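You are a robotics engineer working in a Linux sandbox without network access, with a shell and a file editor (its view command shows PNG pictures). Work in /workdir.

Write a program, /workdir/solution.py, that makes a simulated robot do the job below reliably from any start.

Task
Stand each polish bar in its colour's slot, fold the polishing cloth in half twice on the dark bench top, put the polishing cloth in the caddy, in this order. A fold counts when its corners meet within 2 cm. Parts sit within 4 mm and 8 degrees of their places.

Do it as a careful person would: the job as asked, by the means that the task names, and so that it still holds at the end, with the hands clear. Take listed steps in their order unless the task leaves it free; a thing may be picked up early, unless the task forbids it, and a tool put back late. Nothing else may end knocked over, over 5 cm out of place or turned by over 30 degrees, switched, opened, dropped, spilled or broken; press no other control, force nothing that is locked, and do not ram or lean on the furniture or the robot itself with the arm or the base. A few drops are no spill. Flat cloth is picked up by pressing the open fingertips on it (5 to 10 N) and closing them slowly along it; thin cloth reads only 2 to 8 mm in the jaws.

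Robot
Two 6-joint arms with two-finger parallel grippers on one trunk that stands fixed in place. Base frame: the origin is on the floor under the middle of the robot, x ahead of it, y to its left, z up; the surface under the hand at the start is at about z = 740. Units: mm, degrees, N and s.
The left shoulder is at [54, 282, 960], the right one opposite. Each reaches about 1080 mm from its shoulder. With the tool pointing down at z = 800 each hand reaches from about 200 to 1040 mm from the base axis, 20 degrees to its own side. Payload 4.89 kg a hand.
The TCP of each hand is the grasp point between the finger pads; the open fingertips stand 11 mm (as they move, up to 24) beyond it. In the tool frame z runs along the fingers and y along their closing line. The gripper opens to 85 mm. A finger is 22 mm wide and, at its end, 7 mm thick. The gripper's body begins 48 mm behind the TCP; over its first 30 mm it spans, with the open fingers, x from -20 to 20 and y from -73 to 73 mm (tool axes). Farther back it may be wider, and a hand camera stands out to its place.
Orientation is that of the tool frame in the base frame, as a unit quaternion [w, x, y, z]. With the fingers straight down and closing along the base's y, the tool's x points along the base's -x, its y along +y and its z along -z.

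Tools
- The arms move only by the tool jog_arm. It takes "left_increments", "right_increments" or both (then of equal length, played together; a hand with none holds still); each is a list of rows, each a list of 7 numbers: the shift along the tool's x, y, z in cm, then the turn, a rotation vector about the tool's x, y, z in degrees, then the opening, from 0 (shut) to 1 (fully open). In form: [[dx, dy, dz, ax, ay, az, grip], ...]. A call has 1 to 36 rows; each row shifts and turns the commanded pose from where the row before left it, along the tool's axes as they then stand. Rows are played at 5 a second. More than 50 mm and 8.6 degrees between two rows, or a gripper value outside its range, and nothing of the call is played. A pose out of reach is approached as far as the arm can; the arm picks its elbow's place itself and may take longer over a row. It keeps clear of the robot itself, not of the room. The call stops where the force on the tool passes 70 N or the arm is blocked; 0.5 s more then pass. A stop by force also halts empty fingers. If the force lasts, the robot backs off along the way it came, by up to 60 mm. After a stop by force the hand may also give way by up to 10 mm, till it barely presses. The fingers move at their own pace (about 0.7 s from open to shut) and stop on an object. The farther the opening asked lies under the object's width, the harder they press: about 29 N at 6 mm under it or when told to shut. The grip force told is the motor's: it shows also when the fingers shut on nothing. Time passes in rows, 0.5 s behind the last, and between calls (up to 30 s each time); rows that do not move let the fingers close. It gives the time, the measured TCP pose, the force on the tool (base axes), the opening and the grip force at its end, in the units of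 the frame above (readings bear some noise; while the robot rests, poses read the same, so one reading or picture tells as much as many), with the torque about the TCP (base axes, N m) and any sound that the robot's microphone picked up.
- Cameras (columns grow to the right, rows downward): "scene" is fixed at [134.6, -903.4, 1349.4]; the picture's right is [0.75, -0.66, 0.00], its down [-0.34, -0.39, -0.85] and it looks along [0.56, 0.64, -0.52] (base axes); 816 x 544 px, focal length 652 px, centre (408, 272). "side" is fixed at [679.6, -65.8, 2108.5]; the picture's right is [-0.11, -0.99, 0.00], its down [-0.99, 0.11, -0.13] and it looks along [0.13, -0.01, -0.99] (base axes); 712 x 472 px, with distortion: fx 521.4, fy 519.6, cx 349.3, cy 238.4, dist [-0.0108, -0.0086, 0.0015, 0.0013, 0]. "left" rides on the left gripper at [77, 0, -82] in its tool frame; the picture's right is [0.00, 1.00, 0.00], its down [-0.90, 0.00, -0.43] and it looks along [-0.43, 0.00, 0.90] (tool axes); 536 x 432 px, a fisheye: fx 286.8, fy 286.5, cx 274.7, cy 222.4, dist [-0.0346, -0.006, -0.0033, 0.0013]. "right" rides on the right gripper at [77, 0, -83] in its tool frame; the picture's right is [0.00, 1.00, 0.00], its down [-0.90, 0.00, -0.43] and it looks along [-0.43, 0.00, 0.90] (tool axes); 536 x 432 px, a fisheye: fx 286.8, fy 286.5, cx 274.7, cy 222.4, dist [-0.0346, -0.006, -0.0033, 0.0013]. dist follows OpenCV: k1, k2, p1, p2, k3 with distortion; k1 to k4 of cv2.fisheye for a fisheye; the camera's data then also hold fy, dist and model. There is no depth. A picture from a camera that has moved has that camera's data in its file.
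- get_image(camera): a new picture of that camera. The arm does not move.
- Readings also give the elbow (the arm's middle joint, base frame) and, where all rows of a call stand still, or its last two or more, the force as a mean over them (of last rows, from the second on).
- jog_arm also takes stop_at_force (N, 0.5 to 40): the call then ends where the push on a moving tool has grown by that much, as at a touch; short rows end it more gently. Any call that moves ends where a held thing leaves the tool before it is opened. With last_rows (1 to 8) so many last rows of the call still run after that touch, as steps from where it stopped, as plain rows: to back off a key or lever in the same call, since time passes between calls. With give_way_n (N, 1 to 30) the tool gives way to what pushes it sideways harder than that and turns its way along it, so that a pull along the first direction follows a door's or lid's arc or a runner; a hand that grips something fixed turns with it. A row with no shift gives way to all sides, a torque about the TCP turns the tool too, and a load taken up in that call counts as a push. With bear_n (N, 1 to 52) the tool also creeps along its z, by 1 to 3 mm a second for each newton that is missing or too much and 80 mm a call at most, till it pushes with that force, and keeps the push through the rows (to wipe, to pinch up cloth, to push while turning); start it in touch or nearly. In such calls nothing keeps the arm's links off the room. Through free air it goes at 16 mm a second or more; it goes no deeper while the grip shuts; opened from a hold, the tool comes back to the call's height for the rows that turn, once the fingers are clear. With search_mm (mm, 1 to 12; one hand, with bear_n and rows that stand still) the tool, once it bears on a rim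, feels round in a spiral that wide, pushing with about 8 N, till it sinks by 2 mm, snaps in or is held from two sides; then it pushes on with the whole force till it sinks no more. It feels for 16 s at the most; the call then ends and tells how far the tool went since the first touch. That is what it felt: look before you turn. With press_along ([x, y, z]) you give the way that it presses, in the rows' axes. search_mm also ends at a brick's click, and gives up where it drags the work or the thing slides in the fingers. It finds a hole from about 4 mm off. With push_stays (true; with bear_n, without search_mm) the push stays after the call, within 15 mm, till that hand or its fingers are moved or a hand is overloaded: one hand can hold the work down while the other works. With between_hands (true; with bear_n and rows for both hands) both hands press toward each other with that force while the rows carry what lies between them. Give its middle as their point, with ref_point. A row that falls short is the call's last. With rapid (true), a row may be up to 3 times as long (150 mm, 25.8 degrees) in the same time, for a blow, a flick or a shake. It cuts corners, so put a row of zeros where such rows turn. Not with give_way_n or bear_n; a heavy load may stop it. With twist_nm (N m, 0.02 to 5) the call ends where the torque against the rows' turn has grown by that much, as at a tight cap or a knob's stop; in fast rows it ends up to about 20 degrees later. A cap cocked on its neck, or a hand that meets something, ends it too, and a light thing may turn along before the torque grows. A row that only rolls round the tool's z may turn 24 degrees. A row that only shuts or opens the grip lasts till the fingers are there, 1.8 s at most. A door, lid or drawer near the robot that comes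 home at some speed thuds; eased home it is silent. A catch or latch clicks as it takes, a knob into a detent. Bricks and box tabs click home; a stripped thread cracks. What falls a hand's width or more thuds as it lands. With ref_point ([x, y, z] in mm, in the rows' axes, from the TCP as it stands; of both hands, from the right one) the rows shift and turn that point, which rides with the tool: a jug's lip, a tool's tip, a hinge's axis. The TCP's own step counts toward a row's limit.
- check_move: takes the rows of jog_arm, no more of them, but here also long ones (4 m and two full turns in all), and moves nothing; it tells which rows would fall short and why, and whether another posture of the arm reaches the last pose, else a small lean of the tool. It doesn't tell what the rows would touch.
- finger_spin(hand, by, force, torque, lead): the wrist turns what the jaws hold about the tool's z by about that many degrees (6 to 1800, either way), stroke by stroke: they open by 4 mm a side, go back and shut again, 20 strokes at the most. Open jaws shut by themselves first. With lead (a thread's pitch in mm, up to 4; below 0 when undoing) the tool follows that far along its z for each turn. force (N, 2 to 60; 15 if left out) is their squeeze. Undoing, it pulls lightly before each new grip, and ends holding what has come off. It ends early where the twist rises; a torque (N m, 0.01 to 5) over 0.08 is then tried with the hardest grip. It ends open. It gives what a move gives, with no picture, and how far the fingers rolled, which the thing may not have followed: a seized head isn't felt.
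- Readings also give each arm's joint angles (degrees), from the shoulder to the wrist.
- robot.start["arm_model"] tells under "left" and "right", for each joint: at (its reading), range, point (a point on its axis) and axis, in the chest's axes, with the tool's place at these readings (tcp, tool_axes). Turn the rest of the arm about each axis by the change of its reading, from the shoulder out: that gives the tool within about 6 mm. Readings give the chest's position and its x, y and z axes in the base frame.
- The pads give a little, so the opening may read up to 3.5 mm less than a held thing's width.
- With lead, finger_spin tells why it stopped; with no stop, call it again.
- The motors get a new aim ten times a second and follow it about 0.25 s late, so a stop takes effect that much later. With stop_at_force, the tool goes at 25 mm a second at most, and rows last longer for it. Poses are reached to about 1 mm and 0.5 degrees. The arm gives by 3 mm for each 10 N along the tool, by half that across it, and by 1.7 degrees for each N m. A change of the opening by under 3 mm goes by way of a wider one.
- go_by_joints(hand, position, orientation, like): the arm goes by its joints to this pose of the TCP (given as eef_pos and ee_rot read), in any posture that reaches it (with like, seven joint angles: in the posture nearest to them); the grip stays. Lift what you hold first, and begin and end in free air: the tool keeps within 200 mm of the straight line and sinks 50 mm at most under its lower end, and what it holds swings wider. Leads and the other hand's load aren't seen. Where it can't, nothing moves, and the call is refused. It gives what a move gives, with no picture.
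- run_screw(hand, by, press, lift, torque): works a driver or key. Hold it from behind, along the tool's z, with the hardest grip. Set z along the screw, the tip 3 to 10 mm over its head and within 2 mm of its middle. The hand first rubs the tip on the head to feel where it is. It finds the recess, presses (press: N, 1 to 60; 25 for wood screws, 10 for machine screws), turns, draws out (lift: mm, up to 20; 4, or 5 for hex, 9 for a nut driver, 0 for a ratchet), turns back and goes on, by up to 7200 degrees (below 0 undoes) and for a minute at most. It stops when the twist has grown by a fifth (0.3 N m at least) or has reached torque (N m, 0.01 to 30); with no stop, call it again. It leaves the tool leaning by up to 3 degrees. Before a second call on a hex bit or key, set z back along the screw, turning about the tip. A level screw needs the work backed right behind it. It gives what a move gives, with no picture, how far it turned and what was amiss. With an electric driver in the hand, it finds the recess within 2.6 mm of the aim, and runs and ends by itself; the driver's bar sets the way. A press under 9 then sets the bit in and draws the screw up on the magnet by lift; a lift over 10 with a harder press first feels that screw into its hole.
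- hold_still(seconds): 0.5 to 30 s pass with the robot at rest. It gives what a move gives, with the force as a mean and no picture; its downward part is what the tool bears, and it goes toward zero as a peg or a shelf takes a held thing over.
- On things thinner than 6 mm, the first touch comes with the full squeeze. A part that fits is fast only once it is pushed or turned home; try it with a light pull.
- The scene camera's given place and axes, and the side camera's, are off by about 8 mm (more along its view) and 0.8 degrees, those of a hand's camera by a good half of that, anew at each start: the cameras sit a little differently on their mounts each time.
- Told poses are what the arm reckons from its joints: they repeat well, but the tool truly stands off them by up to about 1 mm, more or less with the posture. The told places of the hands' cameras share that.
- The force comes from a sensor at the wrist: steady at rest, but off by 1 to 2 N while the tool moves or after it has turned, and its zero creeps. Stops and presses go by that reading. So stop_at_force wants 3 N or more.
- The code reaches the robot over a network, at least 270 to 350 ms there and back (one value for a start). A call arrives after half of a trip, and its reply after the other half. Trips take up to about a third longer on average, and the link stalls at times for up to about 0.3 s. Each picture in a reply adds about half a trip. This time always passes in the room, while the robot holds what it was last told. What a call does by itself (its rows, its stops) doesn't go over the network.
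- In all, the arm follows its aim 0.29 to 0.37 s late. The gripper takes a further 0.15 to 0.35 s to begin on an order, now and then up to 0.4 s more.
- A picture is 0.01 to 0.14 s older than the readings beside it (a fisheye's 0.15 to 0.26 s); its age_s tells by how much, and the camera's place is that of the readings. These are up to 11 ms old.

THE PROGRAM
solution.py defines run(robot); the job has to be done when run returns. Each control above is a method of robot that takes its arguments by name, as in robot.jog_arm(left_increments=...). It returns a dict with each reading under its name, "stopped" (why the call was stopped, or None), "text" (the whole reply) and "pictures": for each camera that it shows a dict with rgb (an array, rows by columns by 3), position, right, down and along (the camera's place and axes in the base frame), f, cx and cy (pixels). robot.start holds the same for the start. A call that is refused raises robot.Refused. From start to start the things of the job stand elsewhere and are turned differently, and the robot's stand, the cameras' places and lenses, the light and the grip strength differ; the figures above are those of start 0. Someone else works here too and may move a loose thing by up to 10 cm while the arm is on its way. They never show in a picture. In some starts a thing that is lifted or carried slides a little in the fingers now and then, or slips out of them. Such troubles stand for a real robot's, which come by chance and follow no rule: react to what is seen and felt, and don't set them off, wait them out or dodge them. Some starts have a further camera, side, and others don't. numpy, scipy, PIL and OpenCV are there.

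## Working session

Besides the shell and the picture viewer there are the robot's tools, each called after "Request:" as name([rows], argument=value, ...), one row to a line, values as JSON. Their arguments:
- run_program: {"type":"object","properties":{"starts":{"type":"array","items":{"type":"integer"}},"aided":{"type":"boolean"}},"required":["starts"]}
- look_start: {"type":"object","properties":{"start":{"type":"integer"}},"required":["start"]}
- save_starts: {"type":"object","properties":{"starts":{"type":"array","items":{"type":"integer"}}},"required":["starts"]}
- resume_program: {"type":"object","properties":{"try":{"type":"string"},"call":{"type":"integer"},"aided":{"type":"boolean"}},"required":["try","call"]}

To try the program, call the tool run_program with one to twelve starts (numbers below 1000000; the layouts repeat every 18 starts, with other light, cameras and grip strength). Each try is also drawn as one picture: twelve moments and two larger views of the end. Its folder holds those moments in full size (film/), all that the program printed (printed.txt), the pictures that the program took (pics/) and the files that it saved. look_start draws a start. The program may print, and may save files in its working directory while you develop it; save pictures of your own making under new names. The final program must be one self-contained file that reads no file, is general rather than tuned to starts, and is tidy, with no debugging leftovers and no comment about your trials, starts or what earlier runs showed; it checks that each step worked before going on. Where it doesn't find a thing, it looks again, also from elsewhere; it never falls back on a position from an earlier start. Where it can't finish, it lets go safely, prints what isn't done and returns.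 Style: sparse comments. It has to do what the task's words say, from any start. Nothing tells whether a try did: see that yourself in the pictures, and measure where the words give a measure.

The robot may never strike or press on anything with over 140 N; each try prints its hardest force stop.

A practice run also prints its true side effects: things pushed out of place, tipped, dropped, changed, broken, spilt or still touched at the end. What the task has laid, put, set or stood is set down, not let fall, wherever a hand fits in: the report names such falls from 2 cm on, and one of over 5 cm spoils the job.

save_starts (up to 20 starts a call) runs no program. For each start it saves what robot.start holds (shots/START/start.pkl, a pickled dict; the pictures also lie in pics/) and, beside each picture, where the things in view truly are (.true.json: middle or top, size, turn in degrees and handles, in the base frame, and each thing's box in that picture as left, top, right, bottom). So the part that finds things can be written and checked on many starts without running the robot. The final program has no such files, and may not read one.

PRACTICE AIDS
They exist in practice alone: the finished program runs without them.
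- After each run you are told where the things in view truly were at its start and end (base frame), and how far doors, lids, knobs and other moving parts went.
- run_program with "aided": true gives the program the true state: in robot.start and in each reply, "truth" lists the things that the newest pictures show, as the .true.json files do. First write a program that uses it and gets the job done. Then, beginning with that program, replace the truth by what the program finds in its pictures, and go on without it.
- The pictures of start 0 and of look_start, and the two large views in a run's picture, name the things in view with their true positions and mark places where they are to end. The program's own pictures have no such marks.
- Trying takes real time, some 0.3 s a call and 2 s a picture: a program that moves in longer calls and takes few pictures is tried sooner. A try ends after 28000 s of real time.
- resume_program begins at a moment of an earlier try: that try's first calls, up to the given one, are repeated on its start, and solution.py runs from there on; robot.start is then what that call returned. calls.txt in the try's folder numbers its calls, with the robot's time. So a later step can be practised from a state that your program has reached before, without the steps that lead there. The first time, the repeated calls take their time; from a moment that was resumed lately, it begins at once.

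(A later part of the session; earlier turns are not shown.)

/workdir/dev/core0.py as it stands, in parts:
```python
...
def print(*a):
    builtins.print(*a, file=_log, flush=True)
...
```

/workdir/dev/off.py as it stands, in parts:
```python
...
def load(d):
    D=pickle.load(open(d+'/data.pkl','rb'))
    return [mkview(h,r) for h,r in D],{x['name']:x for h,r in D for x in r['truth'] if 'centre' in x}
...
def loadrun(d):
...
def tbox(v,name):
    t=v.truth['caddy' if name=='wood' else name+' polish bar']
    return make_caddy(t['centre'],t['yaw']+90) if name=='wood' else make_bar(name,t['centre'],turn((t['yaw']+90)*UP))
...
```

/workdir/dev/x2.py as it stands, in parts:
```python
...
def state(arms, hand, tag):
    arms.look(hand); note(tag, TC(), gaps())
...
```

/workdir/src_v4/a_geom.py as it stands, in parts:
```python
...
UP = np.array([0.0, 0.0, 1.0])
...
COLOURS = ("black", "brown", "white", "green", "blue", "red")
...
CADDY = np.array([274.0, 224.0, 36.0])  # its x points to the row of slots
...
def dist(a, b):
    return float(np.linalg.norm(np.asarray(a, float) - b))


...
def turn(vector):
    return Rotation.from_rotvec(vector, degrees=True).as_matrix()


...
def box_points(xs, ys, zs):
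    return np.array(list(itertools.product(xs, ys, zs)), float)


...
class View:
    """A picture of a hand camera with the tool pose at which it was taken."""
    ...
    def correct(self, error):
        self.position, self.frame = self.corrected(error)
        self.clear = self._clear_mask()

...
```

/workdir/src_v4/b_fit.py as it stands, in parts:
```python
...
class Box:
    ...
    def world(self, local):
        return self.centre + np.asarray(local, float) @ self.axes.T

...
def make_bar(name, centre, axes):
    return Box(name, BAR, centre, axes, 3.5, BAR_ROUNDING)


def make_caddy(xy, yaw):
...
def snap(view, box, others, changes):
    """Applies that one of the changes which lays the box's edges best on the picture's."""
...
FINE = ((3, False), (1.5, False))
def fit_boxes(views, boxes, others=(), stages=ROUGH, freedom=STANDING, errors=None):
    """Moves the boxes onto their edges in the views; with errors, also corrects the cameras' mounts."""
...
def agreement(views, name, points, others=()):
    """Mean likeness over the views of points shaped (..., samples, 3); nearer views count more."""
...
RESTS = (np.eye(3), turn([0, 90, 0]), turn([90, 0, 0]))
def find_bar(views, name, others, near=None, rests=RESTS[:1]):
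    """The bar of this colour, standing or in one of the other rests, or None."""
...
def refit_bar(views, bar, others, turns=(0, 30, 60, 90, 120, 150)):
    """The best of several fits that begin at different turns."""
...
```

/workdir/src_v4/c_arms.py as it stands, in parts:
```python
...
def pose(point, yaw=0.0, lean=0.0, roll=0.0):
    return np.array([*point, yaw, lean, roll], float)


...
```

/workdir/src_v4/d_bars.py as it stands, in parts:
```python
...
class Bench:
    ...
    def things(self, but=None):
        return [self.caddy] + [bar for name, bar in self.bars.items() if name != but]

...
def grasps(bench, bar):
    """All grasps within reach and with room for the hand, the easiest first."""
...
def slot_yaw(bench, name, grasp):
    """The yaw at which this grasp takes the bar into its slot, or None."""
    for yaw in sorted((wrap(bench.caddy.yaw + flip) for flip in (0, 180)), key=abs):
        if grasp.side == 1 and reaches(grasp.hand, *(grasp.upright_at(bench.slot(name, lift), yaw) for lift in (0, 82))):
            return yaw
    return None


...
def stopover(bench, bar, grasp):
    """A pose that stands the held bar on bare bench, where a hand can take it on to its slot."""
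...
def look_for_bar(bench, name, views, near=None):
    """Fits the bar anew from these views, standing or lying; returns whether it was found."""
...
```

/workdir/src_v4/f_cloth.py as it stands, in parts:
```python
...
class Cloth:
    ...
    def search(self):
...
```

View /workdir/runs/018_start7/film.png

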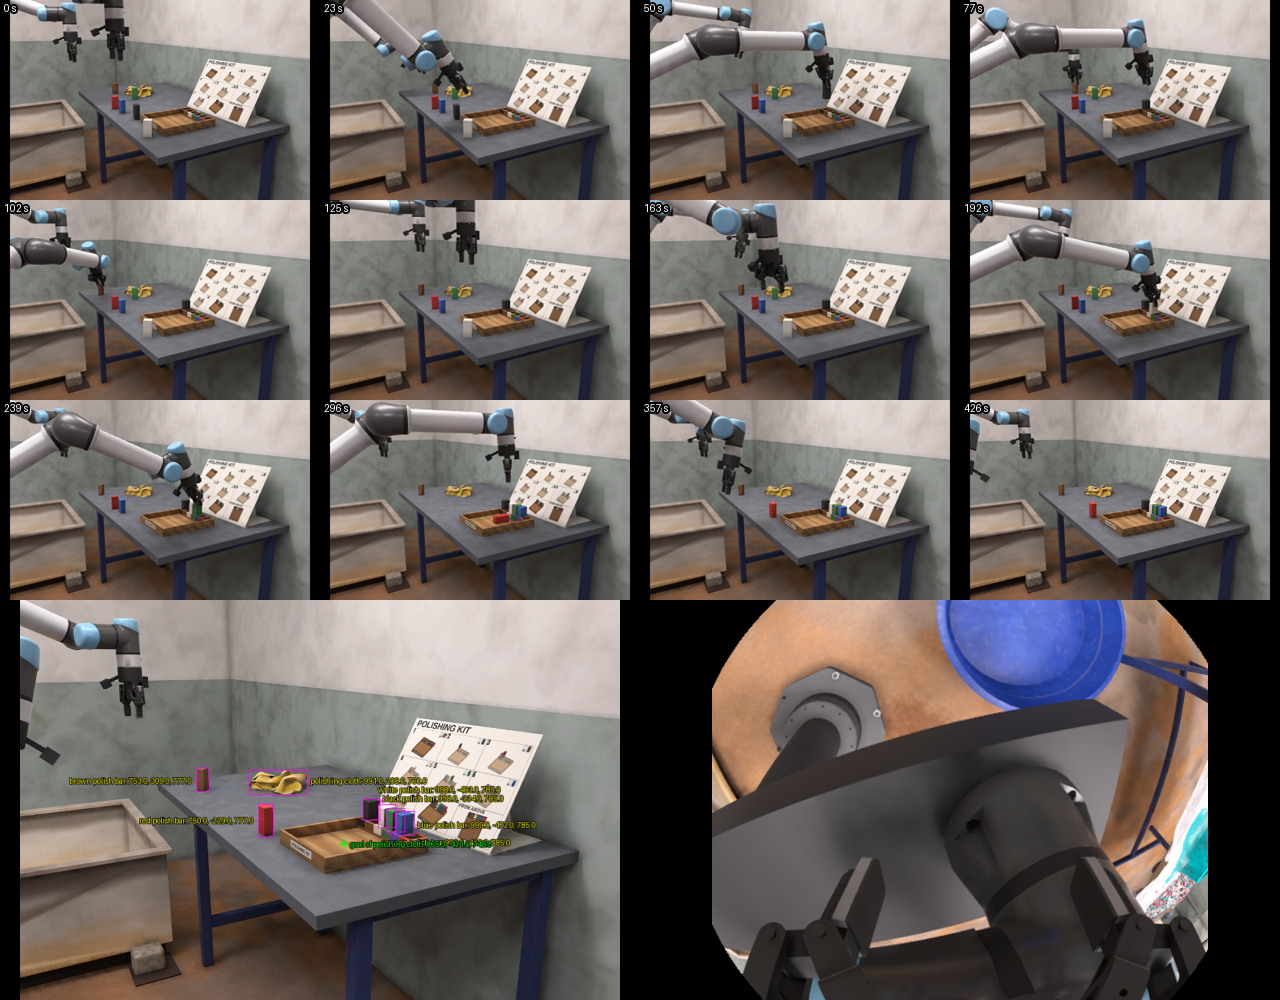

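```bash
cd /workdir && cat > dev/t16.py <<'EOF'
exec(open('/workdir/dev/off.py').read())
V=loadrun('runs/018_start7')
S=pickle.load(open('runs/018_start7/state.pkl','rb'))
class A: pass
b=Bench(A()); b.caddy=make_caddy((894,-421),0); b.slots=S['slots']; b.edge=646
b.views=[v for n,v in V.items() if 62<n<80]
T={k:x for v in b.views for k,x in v.truth.items()}
for n in COLOURS:
    t=T[n+' polish bar']; print(n,t['centre'],t['yaw'])
    if n!='brown': b.bars[n]=make_bar(n,t['centre'],turn((t['yaw']+90)*UP))
for bar in find_bar(b.views,'brown',b.things())[:3]:
    f=refit_bar(b.views,bar,b.things(),(0,90)); print(bar.centre,bar.quality,f.centre,f.yaw,f.quality)
t=time.time(); print(look_for_bar(b,'brown',b.views), time.time()-t)
bar=b.bars['brown']; print(bar.centre,bar.yaw,bar.quality)
for g in grasps(b,bar)[:8]: print(g.hand,g.side,g.pose.round(),g.risk,g.cost,slot_yaw(b,'brown',g),stopover(b,bar,g))
EOF
python dev/t16.py
```

```text
black [1001.0, -333.0, 785.0] 90.0
brown [753.0, 309.0, 777.0] 134.0
white [702.0, -498.0, 777.0] -124.0
green [906.0, 99.0, 777.0] -115.0
blue [729.0, -134.0, 777.0] -2.0
red [720.0, -49.0, 777.0] -101.0
[752.  312.  777.5] 0.8221390825012651 [753.17820638 310.5784318  777.5       ] 45.18650043828458 0.9856801909307876
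[ 988.  -368.   785.5] 0.471589823379773 [ 985.60294063 -370.09673709  785.5       ] 13.686381632690395 0.16275325857225012
[1144.  -534.   777.5] 0.21487265368060604 [1162.34554363 -536.75059837  777.5       ] -92.83968366349968 1.0
True 1.1266052722930908
[1162.34554363 -536.75059837  777.5       ] -92.83968366349968 1.0
```

```bash
cd /workdir && for f in runs/0{09,10,11,12,13,18}_start*/log.txt; do n=$(sed -n '1,/BARS DONE/p' $f | grep -c "held thing left"); m=$(sed -n '1,/BARS DONE/p' $f | grep -c "^\[.*w=0.0 gf=[12]"); echo -n "$(echo $f | cut -d/ -f2):$n/$m "; done; echo; for f in runs/0{09,10,11,12,13,18}_start*/log.txt; do sed -n '1,/BARS DONE/p' $f | grep -B1 "held thing left" | grep -v '^--' | sed "s|^|$(echo $f | cut -d/ -f2) |" | cut -c1-150; done
```

```text
009_start0:0/0 009_start12:1/1 009_start16:1/2 009_start5:0/0 009_start7:0/0 009_start8:3/1 010_start0:0/0 010_start10:0/0 010_start12:1/1 010_start16:0/0 010_start3:1/1 010_start5:0/0 010_start7:0/0 010_start8:1/0 011_start16:0/2 012_start0:0/0 012_start1:1/0 012_start10:0/0 012_start11:0/0 012_start2:0/0 012_start3:2/2 012_start4:0/0 012_start5:0/0 012_start6:0/0 012_start7:0/0 012_start8:0/0 012_start9:3/3 013_start0:0/0 013_start1:3/0 013_start10:0/0 013_start11:0/0 013_start12:2/2 013_start16:3/3 013_start2:0/0 013_start3:2/3 013_start4:0/0 013_start5:0/0 013_start6:0/0 013_start7:3/4 018_start0:0/0 018_start1:2/0 018_start2:0/0 018_start3:2/2 018_start4:0/0 018_start5:0/0 018_start6:0/0 018_start7:4/7 
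009_start12 [51] t=100/145 r n=4 p=[750.6,216.2,881.6] F=[-0.1,-0.4,-2.0] w=26.0 gf=23.7  
009_start12 [52] t=103/148 r n=20 p=[802.3,33.4,940.9] F=[-0.5,1.8,0.2] w=0.0 gf=19.2  stopped in row 10 (right hand): the held thing left the tool; t
009_start16 [108] t=220/436 l n=11 p=[748.8,130.9,868.0] F=[-0.3,-0.5,0.4] w=0.0 gf=2.1  
009_start16 [109] t=221/437 l n=6 p=[748.8,131.1,867.7] F=[0.0,-0.2,0.6] w=0.0 gf=29.8  stopped in row 1 (left hand): the held thing left the tool; th
009_start8 [27] t=51/89 r n=4 p=[661.9,-298.8,869.2] F=[3.0,-0.9,-1.9] w=25.8 gf=40.7  
009_start8 [28] t=53/92 r n=17 p=[657.6,-298.5,855.2] F=[-0.2,-0.2,0.1] w=0.0 gf=33.0 {'stop_at_force': 7} stopped in row 9 (right hand): the held thi
009_start8 [168] t=302/459 l n=4 p=[801.7,409.0,882.4] F=[0.1,-0.7,-2.3] w=25.8 gf=41.0  
009_start8 [169] t=305/463 l n=22 p=[715.0,142.8,939.8] F=[-0.1,0.5,-0.4] w=0.0 gf=29.6  stopped in row 13 (left hand): the held thing left the tool; 
009_start8 [169] t=305/463 r n=22 p=[617.2,-319.4,969.4] F=[-0.8,-0.5,0.1] w=30.0 gf=0.0  stopped in row 13 (left hand): the held thing left the tool;
010_start12 [114] t=223/330 r n=4 p=[761.6,121.9,882.8] F=[-0.3,-0.3,-1.6] w=26.0 gf=23.7  
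010_start12 [115] t=228/334 r n=20 p=[901.3,-245.3,935.3] F=[0.2,-0.5,-0.3] w=0.0 gf=17.7  stopped in row 17 (right hand): the held thing left the too
010_start3 [24] t=48/79 r n=4 p=[666.8,-503.1,882.4] F=[-1.1,-1.1,-1.7] w=26.0 gf=22.3  
010_start3 [25] t=51/84 r n=14 p=[878.2,-374.4,935.7] F=[-1.7,0.0,-1.1] w=0.0 gf=17.1  stopped in row 12 (right hand): the held thing left the tool; t
010_start8 [60] t=110/170 r n=4 p=[680.5,-384.9,883.0] F=[-0.8,-0.4,-1.7] w=25.8 gf=40.7  
010_start8 [61] t=113/173 r n=13 p=[678.3,-303.3,935.5] F=[2.7,-1.4,-0.2] w=0.0 gf=33.1  stopped in row 9 (right hand): the held thing left the tool; 
012_start1 [24] t=45/75 r n=4 p=[758.1,-212.1,882.3] F=[-0.1,0.3,-2.0] w=25.8 gf=41.7  
012_start1 [25] t=48/79 r n=11 p=[941.8,-325.9,935.2] F=[-0.7,-0.1,0.1] w=0.0 gf=33.4  stopped in row 11 (right hand): the held thing left the tool; t
012_start3 [94] t=186/274 r n=4 p=[655.6,-68.7,882.8] F=[-0.5,0.2,-1.3] w=26.0 gf=23.1  
012_start3 [95] t=189/278 r n=20 p=[786.1,-261.4,937.8] F=[-1.8,1.1,1.3] w=0.0 gf=18.9  stopped in row 12 (right hand): the held thing left the tool; 
012_start3 [106] t=208/307 r n=4 p=[713.7,-154.3,882.6] F=[-0.1,-0.2,-2.1] w=26.0 gf=22.7  
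012_start3 [107] t=211/311 r n=17 p=[878.3,-397.8,937.4] F=[-1.5,0.3,1.6] w=0.0 gf=18.5  stopped in row 14 (right hand): the held thing left the tool;
012_start9 [38] t=69/117 r n=4 p=[768.4,128.7,882.1] F=[0.1,-0.6,-2.0] w=26.0 gf=24.4  
012_start9 [39] t=72/121 r n=19 p=[878.0,-88.9,936.7] F=[1.7,-0.8,0.3] w=0.0 gf=17.0  stopped in row 12 (right hand): the held thing left the tool; th
012_start9 [50] t=90/148 r n=4 p=[819.5,27.9,882.3] F=[0.0,0.1,-1.6] w=26.0 gf=23.8  
012_start9 [51] t=94/153 r n=16 p=[958.3,-245.8,936.1] F=[2.6,0.1,0.8] w=0.0 gf=20.0  stopped in row 14 (right hand): the held thing left the tool; th
012_start9 [90] t=158/243 r n=4 p=[710.5,50.9,881.6] F=[0.0,-0.3,-1.3] w=26.0 gf=23.5  
012_start9 [91] t=160/246 r n=20 p=[774.0,-48.4,936.4] F=[-0.5,0.6,0.8] w=0.0 gf=19.3  stopped in row 8 (right hand): the held thing left the tool; th
013_start1 [51] t=94/144 r n=1 p=[639.3,-305.3,822.7] F=[-0.3,-0.1,0.1] w=25.8 gf=42.0  
013_start1 [52] t=96/147 r n=4 p=[639.5,-305.6,883.0] F=[0.0,-0.3,-0.3] w=0.0 gf=32.2  stopped in row 4 (right hand): the held thing left the tool; th
013_start1 [96] t=173/255 r n=4 p=[712.4,-13.6,882.7] F=[-0.1,-0.1,-1.9] w=25.8 gf=41.5  
013_start1 [97] t=176/258 r n=19 p=[797.6,-163.3,937.9] F=[-1.0,1.9,1.0] w=0.0 gf=33.5  stopped in row 10 (right hand): the held thing left the tool; 
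013_start1 [136] t=248/363 r n=4 p=[660.7,33.4,882.9] F=[0.1,-0.2,-2.1] w=25.8 gf=41.7  
013_start1 [137] t=252/369 r n=23 p=[856.1,-329.4,937.8] F=[-3.6,1.4,1.7] w=0.0 gf=31.3  stopped in row 18 (right hand): the held thing left the tool;
013_start12 [24] t=44/83 r n=4 p=[696.3,-39.1,882.6] F=[-0.3,-0.4,-2.2] w=26.0 gf=23.8  
013_start12 [25] t=47/86 r n=14 p=[827.3,-137.0,938.1] F=[-1.8,0.9,0.9] w=0.0 gf=15.8  stopped in row 10 (right hand): the held thing left the tool; t
013_start12 [145] t=280/418 r n=4 p=[748.4,189.3,882.8] F=[0.2,0.1,-2.4] w=26.0 gf=23.7  
013_start12 [146] t=285/425 r n=23 p=[917.9,-307.8,937.3] F=[-0.8,0.9,0.3] w=0.0 gf=18.4  stopped in row 21 (right hand): the held thing left the tool
013_start16 [65] t=124/189 r n=4 p=[830.9,-170.9,882.8] F=[-0.5,0.1,-0.6] w=26.4 gf=0.0  
013_start16 [66] t=125/191 r n=9 p=[831.9,-171.5,885.3] F=[1.3,-0.6,-1.2] w=0.0 gf=27.4  stopped in row 2 (right hand): the held thing left the tool; 
013_start16 [124] t=224/330 r n=4 p=[691.5,257.4,881.1] F=[0.2,0.5,-1.8] w=26.0 gf=36.3  
013_start16 [125] t=229/338 r n=24 p=[905.8,-237.4,937.4] F=[-0.8,-0.3,-1.7] w=0.0 gf=30.2  stopped in row 22 (right hand): the held thing left the to
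013_start16 [177] t=323/481 r n=4 p=[748.4,130.6,882.5] F=[0.1,-0.1,-2.3] w=26.0 gf=37.1  
013_start16 [178] t=329/489 r n=22 p=[938.7,-376.4,938.9] F=[-0.3,0.5,1.5] w=0.0 gf=29.0  stopped in row 22 (right hand): the held thing left the tool
013_start3 [70] t=136/200 r n=4 p=[789.6,10.4,882.5] F=[0.4,0.2,-1.8] w=26.0 gf=22.8  
013_start3 [71] t=140/204 r n=18 p=[873.1,-219.1,937.6] F=[-1.4,0.9,0.3] w=0.0 gf=16.9  stopped in row 12 (right hand): the held thing left the tool; 
013_start3 [82] t=158/224 r n=4 p=[827.2,-96.5,882.3] F=[0.3,0.0,0.0] w=0.0 gf=18.7  
013_start3 [83] t=159/225 r n=15 p=[827.4,-96.5,882.1] F=[0.2,0.6,0.0] w=0.0 gf=18.6  stopped in row 1 (right hand): the held thing left the tool; the
013_start7 [39] t=73/124 l n=14 p=[750.0,310.6,867.2] F=[-0.8,-0.5,1.8] w=0.0 gf=19.8  
013_start7 [40] t=74/125 l n=6 p=[749.8,310.6,867.2] F=[-0.8,-0.4,1.6] w=0.0 gf=20.2  stopped in row 1 (left hand): the held thing left the tool; the 
013_start7 [49] t=92/148 r n=4 p=[745.2,305.3,880.5] F=[0.3,-0.3,-2.0] w=26.0 gf=25.5  
013_start7 [50] t=98/155 r n=26 p=[970.2,-300.8,935.8] F=[0.2,0.4,-2.3] w=0.0 gf=19.8  stopped in row 25 (right hand): the held thing left the tool; t
013_start7 [75] t=140/215 r n=4 p=[699.6,-496.5,882.4] F=[-1.2,0.9,-1.8] w=26.0 gf=24.6  
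013_start7 [76] t=142/218 r n=13 p=[861.0,-446.5,934.9] F=[-0.5,0.7,-0.1] w=0.0 gf=19.8  stopped in row 9 (right hand): the held thing left the tool; 
018_start1 [37] t=70/106 r n=1 p=[814.0,-106.7,823.0] F=[0.2,0.5,-0.1] w=25.8 gf=41.3  
018_start1 [38] t=72/109 r n=4 p=[813.9,-107.0,883.0] F=[-0.4,0.3,-0.8] w=0.0 gf=33.5  stopped in row 4 (right hand): the held thing left the tool; th
018_start1 [82] t=151/218 r n=4 p=[639.6,-305.3,882.8] F=[0.0,-0.1,-1.6] w=25.8 gf=41.8  
018_start1 [83] t=155/223 r n=14 p=[950.8,-403.5,911.8] F=[-0.1,-0.1,-0.1] w=0.0 gf=33.9  stopped in row 14 (right hand): the held thing left the tool
018_start3 [24] t=47/69 r n=4 p=[666.4,-502.4,883.3] F=[-0.4,0.3,-2.4] w=26.0 gf=22.3  
018_start3 [25] t=50/73 r n=14 p=[846.5,-394.0,938.7] F=[-1.2,0.5,0.7] w=0.0 gf=17.5  stopped in row 11 (right hand): the held thing left the tool; th
018_start3 [118] t=229/322 r n=4 p=[655.8,-69.4,883.3] F=[-0.6,-0.3,-2.3] w=26.0 gf=23.1  
018_start3 [119] t=232/327 r n=20 p=[832.4,-331.8,937.9] F=[-1.7,0.6,1.5] w=0.0 gf=18.4  stopped in row 14 (right hand): the held thing left the tool;
018_start7 [54] t=102/158 r n=1 p=[746.8,304.6,820.7] F=[-0.8,0.0,-0.3] w=26.0 gf=24.9  
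018_start7 [55] t=105/161 r n=4 p=[747.1,304.7,881.1] F=[0.0,0.1,0.1] w=0.0 gf=20.3  stopped in row 4 (right hand): the held thing left the tool; the 
018_start7 [85] t=156/235 r n=4 p=[698.6,-495.2,882.7] F=[-0.4,-0.6,0.2] w=0.0 gf=20.7  
018_start7 [86] t=157/236 r n=13 p=[698.8,-495.9,881.0] F=[0.0,-1.3,-1.4] w=0.0 gf=20.0  stopped in row 1 (right hand): the held thing left the tool; 
018_start7 [115] t=209/306 l n=4 p=[903.7,100.8,882.1] F=[0.5,0.0,-1.9] w=26.0 gf=24.9  
018_start7 [116] t=212/310 l n=10 p=[749.4,100.7,902.6] F=[0.2,0.8,-0.9] w=0.0 gf=18.3  stopped in row 10 (left hand): the held thing left the tool; t
018_start7 [158] t=288/414 r n=4 p=[717.6,-48.0,881.5] F=[0.4,0.3,-2.2] w=26.0 gf=24.9  
018_start7 [159] t=294/421 r n=20 p=[996.5,-507.4,910.8] F=[0.5,0.3,-0.3] w=0.0 gf=17.4  stopped in row 20 (right hand): the held thing left the tool;
```

```bash
cd /workdir && cat > dev/t17.py <<'EOF'
import re,glob,numpy as np
for f in sorted(glob.glob('runs/0[01][0-9]_start*/log.txt')):
    if int(f[5:8])<9: continue
    L=open(f).read().split('BARS DONE')[0].splitlines(); name=None; prev=None
    for i,l in enumerate(L):
        m=re.search(r'===== (\w+)',l)
        if m: name=m[1]
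        m=re.search(r' p=\[([^\]]*)\]',l)
        if m:
            p=np.array(eval(m[1]))
            if 'held thing left' in l and 'w=0.0' in l:
                nxt=next((x for x in L[i:] if 'refit '+name in x or '=====' in x),'')
                m2=re.search(r'refit \w+\[([^\]]*)\].*?tilt(\d+)',nxt)
                q=np.array(eval(m2[1])) if m2 else None
                print(f[5:-8],name,'from',prev.round(),'slip',p.round(),'->',None if q is None else (q.round(),(q-p)[:2].round(),'tilt',m2[2]))
            prev=p
EOF
python dev/t17.py | sed 's/array//g'
```

```text
009_start12 brown from [751. 216. 882.] slip [802.  33. 941.] -> (([763., 165., 778.]), ([-40., 131.]), 'tilt', '0')
009_start16 red from [749. 131. 868.] slip [749. 131. 868.] -> (([750., 128., 778.]), ([ 1., -3.]), 'tilt', '0')
009_start8 black from [ 662. -299.  869.] slip [ 658. -298.  855.] -> None
009_start8 red from [802. 409. 882.] slip [715. 143. 940.] -> (([754., 265., 778.]), ([ 39., 122.]), 'tilt', '0')
010_start12 blue from [762. 122. 883.] slip [ 901. -245.  935.] -> (([ 915., -116.,  758.]), ([ 13., 130.]), 'tilt', '90')
010_start3 black from [ 667. -503.  882.] slip [ 878. -374.  936.] -> (([ 773., -444.,  786.]), ([-105.,  -70.]), 'tilt', '0')
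010_start8 white from [ 680. -385.  883.] slip [ 678. -303.  936.] -> (([ 679., -366.,  778.]), ([  1., -63.]), 'tilt', '0')
012_start1 black from [ 758. -212.  882.] slip [ 942. -326.  935.] -> (([ 846., -264.,  778.]), ([-96.,  61.]), 'tilt', '0')
012_start3 red from [656. -69. 883.] slip [ 786. -261.  938.] -> (([ 715., -153.,  778.]), ([-71., 109.]), 'tilt', '0')
012_start3 red from [ 714. -154.  883.] slip [ 878. -398.  937.] -> (([ 836., -255.,  778.]), ([-43., 143.]), 'tilt', '90')
012_start9 brown from [768. 129. 882.] slip [878. -89. 937.] -> (([821.,  31., 778.]), ([-57., 120.]), 'tilt', '0')
012_start9 brown from [820.  28. 882.] slip [ 958. -246.  936.] -> (([ 905., -134.,  778.]), ([-54., 111.]), 'tilt', '0')
012_start9 green from [710.  51. 882.] slip [774. -48. 936.] -> None
013_start1 white from [ 639. -305.  823.] slip [ 640. -306.  883.] -> (([ 642., -306.,  778.]), ([3., 0.]), 'tilt', '0')
013_start1 green from [712. -14. 883.] slip [ 798. -163.  938.] -> (([738., -54., 778.]), ([-60., 110.]), 'tilt', '0')
013_start1 red from [661.  33. 883.] slip [ 856. -329.  938.] -> (([ 798., -217.,  778.]), ([-58., 113.]), 'tilt', '0')
013_start12 black from [696. -39. 883.] slip [ 827. -137.  938.] -> (([732., -65., 778.]), ([-96.,  72.]), 'tilt', '0')
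013_start12 red from [748. 189. 883.] slip [ 918. -308.  937.] -> (([ 877., -187.,  778.]), ([-41., 121.]), 'tilt', '0')
013_start16 white from [ 831. -171.  883.] slip [ 832. -172.  885.] -> (([1048., -281.,  786.]), ([ 216., -110.]), 'tilt', '0')
013_start16 green from [692. 257. 881.] slip [ 906. -237.  937.] -> (([ 858., -120.,  778.]), ([-48., 118.]), 'tilt', '0')
013_start16 red from [748. 131. 882.] slip [ 939. -376.  939.] -> (([ 896., -258.,  786.]), ([-43., 118.]), 'tilt', '0')
013_start3 green from [790.  10. 882.] slip [ 873. -219.  938.] -> (([830., -96., 778.]), ([-44., 124.]), 'tilt', '0')
013_start3 green from [827. -96. 882.] slip [827. -96. 882.] -> (([830., -93., 778.]), ([3., 3.]), 'tilt', '0')
013_start7 brown from [750. 311. 867.] slip [750. 311. 867.] -> (([750., 310., 778.]), ([ 0., -1.]), 'tilt', '0')
013_start7 brown from [745. 305. 880.] slip [ 970. -301.  936.] -> (([ 931., -179.,  778.]), ([-39., 122.]), 'tilt', '0')
013_start7 white from [ 700. -496.  882.] slip [ 861. -446.  935.] -> (([ 733., -485.,  778.]), ([-128.,  -39.]), 'tilt', '0')Traceback (most recent call last):
  File "/workdir/dev/t17.py", line 12, in <module>
    nxt=next((x for x in L[i:] if 'refit '+name in x or '=====' in x),'')
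  File "/workdir/dev/t17.py", line 12, in <genexpr>
    nxt=next((x for x in L[i:] if 'refit '+name in x or '=====' in x),'')
                                  ~~~~~~~~^~~~~
TypeError: can only concatenate str (not "NoneType") to str
```

```bash
cd /workdir && cat > dev/t18.py <<'EOF'
import re,glob,numpy as np
for f in sorted(glob.glob('runs/0[01][0-9]_start*/log.txt')):
    if int(f[5:8])<12: continue
    for l in open(f):
        m=re.search(r'refit (\w+)\[.* \w+\[([^\]]*)\] yaw\S+ q\S+ E\[([^\]]*)\]',l)
        if m and np.linalg.norm(eval(m[3]))>8: print(f[5:-8],l.strip()[:190])
        m=re.search(r'# caddy .* E\[([^\]]*)\]',l)
        if m and np.linalg.norm(eval(m[1]))>6: print(f[5:-8],l.strip()[:190])
EOF
python dev/t18.py; grep -h "short" runs/018_start*/log.txt | awk '{print ($3>17)?"miss":"ok"}' | sort | uniq -c
```

```text
012_start11 # caddy wood[833.4, -320.5, 758.0] yaw-0.4 q1.00 E[-8.6, -0.5, 0.0],-0.4,tilt0 wood[835.5, -320.6, 758.0] yaw-0.4 q0.97 E[-6.5, -0.6, 0.0],-0.4,tilt0
012_start3 # refit red[835.5, -254.8, 777.5] yaw64.1 q0.47 E[-11.5, -15.8, 19.5],5.1,tilt90 red[836.3, -256.1, 777.5] yaw62.0 q0.69 E[-10.7, -17.1, 19.5],3.0,tilt90
013_start1 # caddy wood[843.8, -420.8, 758.0] yaw0.0 q1.00 E[-0.2, -0.8, 0.0],0.0,tilt0 wood[837.0, -420.7, 758.0] yaw-0.3 q0.97 E[-7.0, -0.7, 0.0],-0.3,tilt0
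013_start16 # refit white[1048.3, -281.3, 785.5] yaw88.5 q0.58 E[217.3, -103.3, 8.5],-70.5,tilt0 white[1041.8, -281.8, 785.5] yaw89.3 q1.00 E[210.8, -103.8, 8.5],-69.7,tilt0
013_start2 # caddy wood[833.8, -420.2, 758.0] yaw-0.2 q1.00 E[-8.2, -0.2, 0.0],-0.2,tilt0 wood[834.0, -420.2, 758.0] yaw-0.3 q1.00 E[-8.0, -0.2, 0.0],-0.3,tilt0
018_start0 # caddy wood[839.8, -369.3, 758.0] yaw0.0 q1.00 E[-1.2, 0.7, 0.0],0.0,tilt0 wood[833.7, -369.2, 758.0] yaw-0.2 q0.94 E[-7.3, 0.8, 0.0],-0.2,tilt0
     30 miss
     46 ok
```

```bash
cd /workdir && for f in runs/01[238]_start*/log.txt; do echo -n "$(echo $f | cut -d/ -f2): "; awk '/=====/{if(n)printf "%d ",n; n=0} /# short/{n++} /BARS DONE/{printf "%d",n; exit}' $f; echo; done | column -c 200; grep -v "] look" runs/013_start2/log.txt | grep "=====\|caddy\|short" | cut -c1-150 | head -40; sed -n '/===== red/,/BARS/p' runs/012_start3/log.txt | grep -v "t=" | sed 's/look \(left\|right\).*/look \1/' | cut -c1-180
```

```text
   # ===== black
   # caddy wood[843.5, -420.2, 758.0] yaw-0.0 q0.98 E[-0.5, -0.2, 0.0],-0.0,tilt0 wood[843.2, -420.8, 758.0] yaw-0.0 q0.80 E[-0.8, -0.8, 0.0],-0.0,til
   # short 0.00 -3
   # ===== brown
   # caddy wood[843.4, -420.1, 758.0] yaw-0.2 q0.91 E[-0.6, -0.1, 0.0],-0.2,tilt0 wood[843.5, -420.2, 758.0] yaw-0.0 q0.98 E[-0.5, -0.2, 0.0],-0.0,til
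   # short 11.59 12.32
   # ===== white
   # caddy wood[843.0, -420.5, 758.0] yaw-0.1 q0.94 E[-1.0, -0.5, 0.0],-0.1,tilt0 wood[843.4, -420.1, 758.0] yaw-0.2 q0.91 E[-0.6, -0.1, 0.0],-0.2,til
   # short 12.40 12.93
   # ===== green
   # caddy wood[843.0, -420.5, 758.0] yaw-0.0 q1.00 E[-1.0, -0.5, 0.0],-0.0,tilt0 wood[843.0, -420.5, 758.0] yaw-0.1 q0.94 E[-1.0, -0.5, 0.0],-0.1,til
   # short 27.96 13.19
   # caddy wood[843.3, -420.6, 758.0] yaw-0.1 q0.98 E[-0.7, -0.6, 0.0],-0.1,tilt0 wood[843.0, -420.5, 758.0] yaw-0.0 q1.00 E[-1.0, -0.5, 0.0],-0.0,til
   # short 13.16 13.49
   # ===== blue
   # caddy wood[842.5, -420.1, 758.0] yaw-0.1 q1.00 E[-0.5, -0.1, 0.0],-0.1,tilt0 wood[843.3, -420.6, 758.0] yaw-0.1 q0.98 E[0.3, -0.6, 0.0],-0.1,tilt
   # short 27.88 13.51
   # caddy wood[842.4, -420.3, 758.0] yaw-0.2 q0.97 E[-0.6, -0.3, 0.0],-0.2,tilt0 wood[842.5, -420.1, 758.0] yaw-0.1 q1.00 E[-0.5, -0.1, 0.0],-0.1,til
   # short 13.08 13.31
   # ===== red
   # caddy wood[834.0, -420.2, 758.0] yaw-0.3 q1.00 E[-8.0, -0.2, 0.0],-0.3,tilt0 wood[842.4, -420.3, 758.0] yaw-0.2 q0.97 E[0.4, -0.3, 0.0],-0.2,tilt
   # short 28.36 12.59
   # caddy wood[833.8, -420.2, 758.0] yaw-0.2 q1.00 E[-8.2, -0.2, 0.0],-0.2,tilt0 wood[834.0, -420.2, 758.0] yaw-0.3 q1.00 E[-8.0, -0.2, 0.0],-0.3,til
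   # short 13.06 12.59
   # ===== red
[90] look right
   # refit red[657.6, -67.8, 777.5] yaw52.6 q1.00 E[-0.4, -0.8, 0.5],-0.4,tilt0 red[657.6, -67.5, 777.5] yaw53.1 q0.99 E[-0.4, -0.5, 0.5],0.1,tilt0
[96] look right
   # in slot red[955.2, -508.5, 783.4] yaw-0.1 q0.00 E[239.2, -355.5, 6.4],-43.1,tilt0
[98] look right
[100] look right
[102] look right
   # refit red[715.2, -152.8, 777.5] yaw43.0 q0.97 E[-0.8, 0.2, 0.5],-0.0,tilt0 red[715.2, -153.0, 777.5] yaw42.3 q0.99 E[-0.8, -0.0, 0.5],-0.7,tilt0
[108] look right
   # in slot red[953.0, -505.3, 794.4] yaw-0.1 q0.00 E[106.0, -266.3, 36.4],-59.1,tilt90
[110] look right
[112] look right
[114] look right
   # refit red[835.5, -254.8, 777.5] yaw64.1 q0.47 E[-11.5, -15.8, 19.5],5.1,tilt90 red[836.3, -256.1, 777.5] yaw62.0 q0.69 E[-10.7, -17.1, 19.5],3.0,tilt90
[116] look right
[118] look right
[120] look right
   # refit red[846.0, -240.1, 758.0] yaw59.0 q0.95 E[-1.0, -1.1, 0.0],0.0,tilt90 red[846.4, -239.8, 758.0] yaw59.0 q0.99 E[-0.6, -0.8, 0.0],0.0,tilt90
[126] look right
   # hold red[749.4, -202.7, 817.2] yaw-89.7 q0.77 E[-0.6, -2.7, -3.8],-0.7,tilt180 [-3.1, 0.7, 3.9]
   # hold red[748.9, -200.4, 820.3] yaw-89.7 q1.00 E[-1.1, -0.4, -0.7],-0.7,tilt180 [-1.3, 1.2, 0.5]
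[133] look right
   # refit red[750.2, -199.4, 777.5] yaw-89.7 q0.97 E[-0.8, -0.4, -0.5],0.3,tilt179 red[750.0, -200.0, 777.5] yaw-90.0 q0.00 E[-1.0, -1.0, -0.5],-0.0,tilt179
[139] look right
   # hold red[950.7, -509.3, 868.1] yaw179.5 q0.94 E[-1.3, -0.3, 0.1],-0.5,tilt179 [1.7, 0.0, -0.6]
   # hold red[951.4, -509.4, 867.2] yaw179.5 q0.84 E[-0.6, -0.4, -0.8],-0.5,tilt179 [1.1, -0.0, 0.4]
   # caddy wood[843.1, -420.3, 758.0] yaw-0.1 q1.00 E[-0.9, -0.3, 0.0],-0.1,tilt0 wood[842.9, -420.7, 758.0] yaw-0.1 q0.97 E[-1.1, -0.7, 0.0],-0.1,tilt0
   # short 13.32 13.35
[145] look right
   # in slot red[953.1, -508.8, 785.8] yaw-0.1 q0.96 E[-0.9, -0.8, 0.8],-0.1,tilt180
   # red True
   # BARS DONE 145 [815, 0]bash: column: command not found
```

```bash
cd /workdir && cat > dev/t19.py <<'EOF'
exec(open('/workdir/dev/off.py').read())
import re
def marks(view,caddy,slots):
    return np.mean([agreement([view], name, caddy.world(box_points((85,88), y+np.array([-9,0,9]), [CADDY[2]/2]))) for name,y in slots.items()])
def old(view,c0,others,slots):
    fit=make_caddy(c0.centre,c0.yaw)
    snap(view, fit, others, [(x, y, 0, 0, 0, a) for x in range(-6, 7, 2) for y in range(-6, 7, 2) for a in (-1.5, 0, 1.5)])
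    fit_boxes([view], [fit], others, stages=FINE); return fit
def new(view,c0,others,slots):
    fits=[make_caddy(c0.world((x,0,0)),c0.yaw) for x in (0,-6,6)]
    for fit in fits:
        snap(view, fit, others, [(x, y, 0, 0, 0, a) for x in (-2,0,2) for y in range(-6, 7, 2) for a in (-1.5, 0, 1.5)])
        fit_boxes([view], [fit], others, stages=FINE)
    return max(fits,key=lambda f:f.quality+marks(view,f,slots))
rng=np.random.default_rng(0); R={'old':[],'new':[]}
for d in sorted(glob.glob('runs/01[38]_start*'))+['runs/012_start11','runs/012_start8']:
    L=open(d+'/log.txt').read().split('BARS DONE')[0].splitlines(); ns=[]
    for l in L:
        m=re.match(r'\[(\d+)\] look',l)
        if m: n=int(m[1])
        if '# caddy' in l: ns.append(n)
    try: S=pickle.load(open(d+'/state.pkl','rb'))
    except Exception: continue
    with open(d+'/views.pkl','rb') as f:
        while True:
            try: r=pickle.load(f)
            except EOFError: break
            if r['n'] not in ns: continue
            v=View(r['hand'],r['picture'],r['tcp'],r['axes'],r['width'],r['error']); v.truth={x['name']:x for x in r['truth'] or [] if 'centre' in x}
            if 'caddy' not in v.truth: continue
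            t=tbox(v,'wood'); others=[tbox(v,c) for c in COLOURS if c+' polish bar' in v.truth]
            c0=make_caddy(t.centre+[*rng.normal(0,(3,1.5)),0],t.yaw+rng.normal(0,.4))
            for k,fn in (('old',old),('new',new)):
                f_=fn(v,c0,others,S['slots']); e=(f_.centre-t.centre)[:2]; R[k].append([*e,f_.quality,marks(v,f_,S['slots'])])
                if abs(e).max()>3.5: print(d,r['n'],k,(c0.centre-t.centre).round(1),e.round(1),round(f_.quality,2),round(R[k][-1][3],2))
for k in R: a=np.array(R[k]); print(k,len(a),a.mean(0).round(2),a.std(0).round(2),a.min(0).round(2))
EOF
time python dev/t19.py
```

```text
runs/013_start1 150 old [-0.9  2.2  0. ] [-6.8 -0.8] 1.0 0.55
runs/013_start1 150 new [-0.9  2.2  0. ] [ 7.1 -0.9] 1.0 0.85
runs/013_start1 154 old [5.4 2.  0. ] [ 7.2 -0.8] 1.0 0.87
runs/013_start1 154 new [5.4 2.  0. ] [ 7.8 -0.7] 1.0 0.88
runs/013_start11 113 new [ 3.9 -1.1  0. ] [ 6.5 -1.3] 1.0 0.9
runs/013_start16 191 old [-4.3  0.4  0. ] [-8.  -0.7] 0.97 0.44
runs/013_start2 125 new [-0.3 -1.2  0. ] [ 6.6 -0.5] 0.92 0.84
runs/013_start2 139 new [-0.9  0.1  0. ] [ 6.4 -0.3] 1.0 0.87
runs/013_start2 143 new [-1.5 -0.   0. ] [ 6.3 -0.3] 1.0 0.89
runs/013_start3 128 new [ 3.1 -2.9  0. ] [ 6.  -0.4] 1.0 0.87
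runs/013_start4 108 new [ 2.4 -0.7  0. ] [8.4 0.2] 1.0 0.87
runs/013_start5 113 new [4.1 1.5 0. ] [ 7.7 -0.1] 0.97 0.91
runs/013_start6 117 new [ 3.2 -1.4  0. ] [ 6.7 -0.3] 1.0 0.9
runs/013_start7 160 new [-0.7 -0.8  0. ] [ 7.8 -1. ] 0.92 0.82
runs/018_start0 56 old [-11.3   0.4   0. ] [-7.8  0.5] 0.98 0.37
runs/018_start0 56 new [-11.3   0.4   0. ] [-7.7  0.5] 0.98 0.37
runs/018_start0 137 new [ 2.9 -0.2  0. ] [6.5 0.6] 1.0 0.89
runs/018_start0 141 new [-1.1  0.1  0. ] [6.7 0.6] 1.0 0.91
runs/018_start1 142 new [5.1 0.9 0. ] [ 6.9 -0.6] 1.0 0.87
runs/018_start1 146 new [ 6.1 -0.6  0. ] [ 7.  -0.6] 1.0 0.87
runs/018_start2 121 new [0.7 1.7 0. ] [ 7.4 -0.4] 1.0 0.84
runs/018_start3 132 new [ 2.8 -1.7  0. ] [ 6.7 -0.1] 1.0 0.84
runs/018_start5 133 new [ 1.  -1.2  0. ] [ 6.7 -0.5] 0.97 0.87
runs/018_start6 121 new [ 0.7 -1.   0. ] [7.4 0.4] 1.0 0.87
runs/018_start7 128 new [1.3 1.1 0. ] [-7.8 -0.6] 0.97 0.65
runs/012_start11 86 new [ 1.1 -0.5  0. ] [ 6.7 -1. ] 0.92 0.8
runs/012_start11 117 new [ 1.1 -1.7  0. ] [ 6.2 -0.8] 0.97 0.87
runs/012_start11 121 old [-0.8  0.4  0. ] [-7.8 -1. ] 0.97 0.52
runs/012_start11 121 new [-0.8  0.4  0. ] [ 6.3 -0.7] 1.0 0.91
old 187 [-0.27 -0.18  0.96  0.78] [1.39 0.68 0.06 0.08] [-8.02 -1.71  0.61  0.37]
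new 187 [ 0.65 -0.18  0.96  0.81] [2.51 0.68 0.06 0.07] [-7.76 -1.71  0.63  0.37]
real	0m26.322s
user	0m25.116s
sys	0m1.021s
```

```bash
cd /workdir && cat > dev/t20.py <<'EOF'
exec(open('/workdir/dev/off.py').read())
def views(d,sel):
    out=[]
    with open(d+'/views.pkl','rb') as f:
        while True:
            try: r=pickle.load(f)
            except EOFError: break
            if r['n'] in sel:
                v=View(r['hand'],r['picture'],r['tcp'],r['axes'],r['width'],r['error']); v.truth={x['name']:x for x in r['truth'] or [] if 'centre' in x}; v.error=r['error']; out.append(v)
    return out
if __name__=='__main__':
  for d in sys.argv[1:]:
    V=views(d,range(19)); S=pickle.load(open(d+'/state.pkl','rb'))
    for v in V: v.correct(S['errors'][v.hand])
    T={k:x for v in V for k,x in v.truth.items()}; V[0].truth=T
    caddy=tbox(V[0],'wood'); bars={c:tbox(V[0],c) for c in COLOURS}
    out=[]
    for c in COLOURS:
        others=[caddy]+[b for k,b in bars.items() if k!=c]; true=0; false=(0,None)
        for k,rests in enumerate((RESTS[:1],RESTS[1:])):
            for bar in find_bar(V,c,others,None,rests)[:3]:
                f=refit_bar(V,bar,others,(0,90)); s=f.quality*bar.quality
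                if dist(f.centre,bars[c].centre)<5: true=max(true,s)
                elif s>false[0] and f.quality>0.6: false=(s,f.centre.round().astype(int).tolist(),round(f.quality,2))
        out.append(f'{c}:{true:.2f}'+(f'/F{false[0]:.2f}{false[1:]}' if false[0] else ''))
    print(d,*out,flush=True)
EOF
(python dev/t20.py runs/018_start[0-3] runs/013_start1[0-6] > /tmp/a.txt 2>&1 &) ; python dev/t20.py runs/018_start[4-7] runs/012_start[89] runs/013_start[36] > /tmp/b.txt 2>&1; sleep 20; cat /tmp/a.txt /tmp/b.txt
```

```text
runs/018_start0 black:0.84 brown:0.77 white:0.73/F0.47([1070, -506, 753], 0.68) green:0.79 blue:0.89 red:0.83
runs/018_start1 black:0.88 brown:0.81 white:0.71 green:0.83 blue:0.84 red:0.76
runs/018_start2 black:0.91 brown:0.76 white:0.57 green:0.87 blue:0.93 red:0.93
runs/018_start3 black:0.86 brown:0.81/F0.35([1090, -556, 778], 0.62) white:0.80 green:0.83 blue:0.73 red:0.75
runs/013_start10 black:0.91 brown:0.00/F0.46([747, 51, 778], 0.61) white:0.66 green:0.87 blue:0.70 red:0.89
runs/013_start11 black:0.75 brown:0.74 white:0.73 green:0.90 blue:0.79 red:0.90
runs/013_start12 black:0.84 brown:0.78 white:0.70 green:0.91 blue:0.91 red:0.87
runs/013_start16 black:0.92 brown:0.65 white:0.67 green:0.90 blue:0.90 red:0.83
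runs/018_start4 black:0.86 brown:0.65/F0.36([1052, -504, 778], 0.64) white:0.65 green:0.94 blue:0.90 red:0.85
runs/018_start5 black:0.88 brown:0.74 white:0.73 green:0.87 blue:0.91 red:0.84
runs/018_start6 black:0.84 brown:0.81 white:0.76 green:0.88 blue:0.93 red:0.90
runs/018_start7 black:0.90 brown:0.80/F0.36([1003, -362, 766], 0.69) white:0.61 green:0.82 blue:0.84 red:0.67
runs/012_start8 black:0.94 brown:0.75 white:0.78 green:0.89 blue:0.82 red:0.93
runs/012_start9 black:0.96 brown:0.79 white:0.81/F0.75([1082, -519, 778], 1.0) green:0.81 blue:0.73 red:0.87
runs/013_start3 black:0.87 brown:0.81/F0.41([1092, -534, 778], 0.74) white:0.80 green:0.88 blue:0.73 red:0.75
runs/013_start6 black:0.84 brown:0.82 white:0.75 green:0.89 blue:0.91 red:0.88
```

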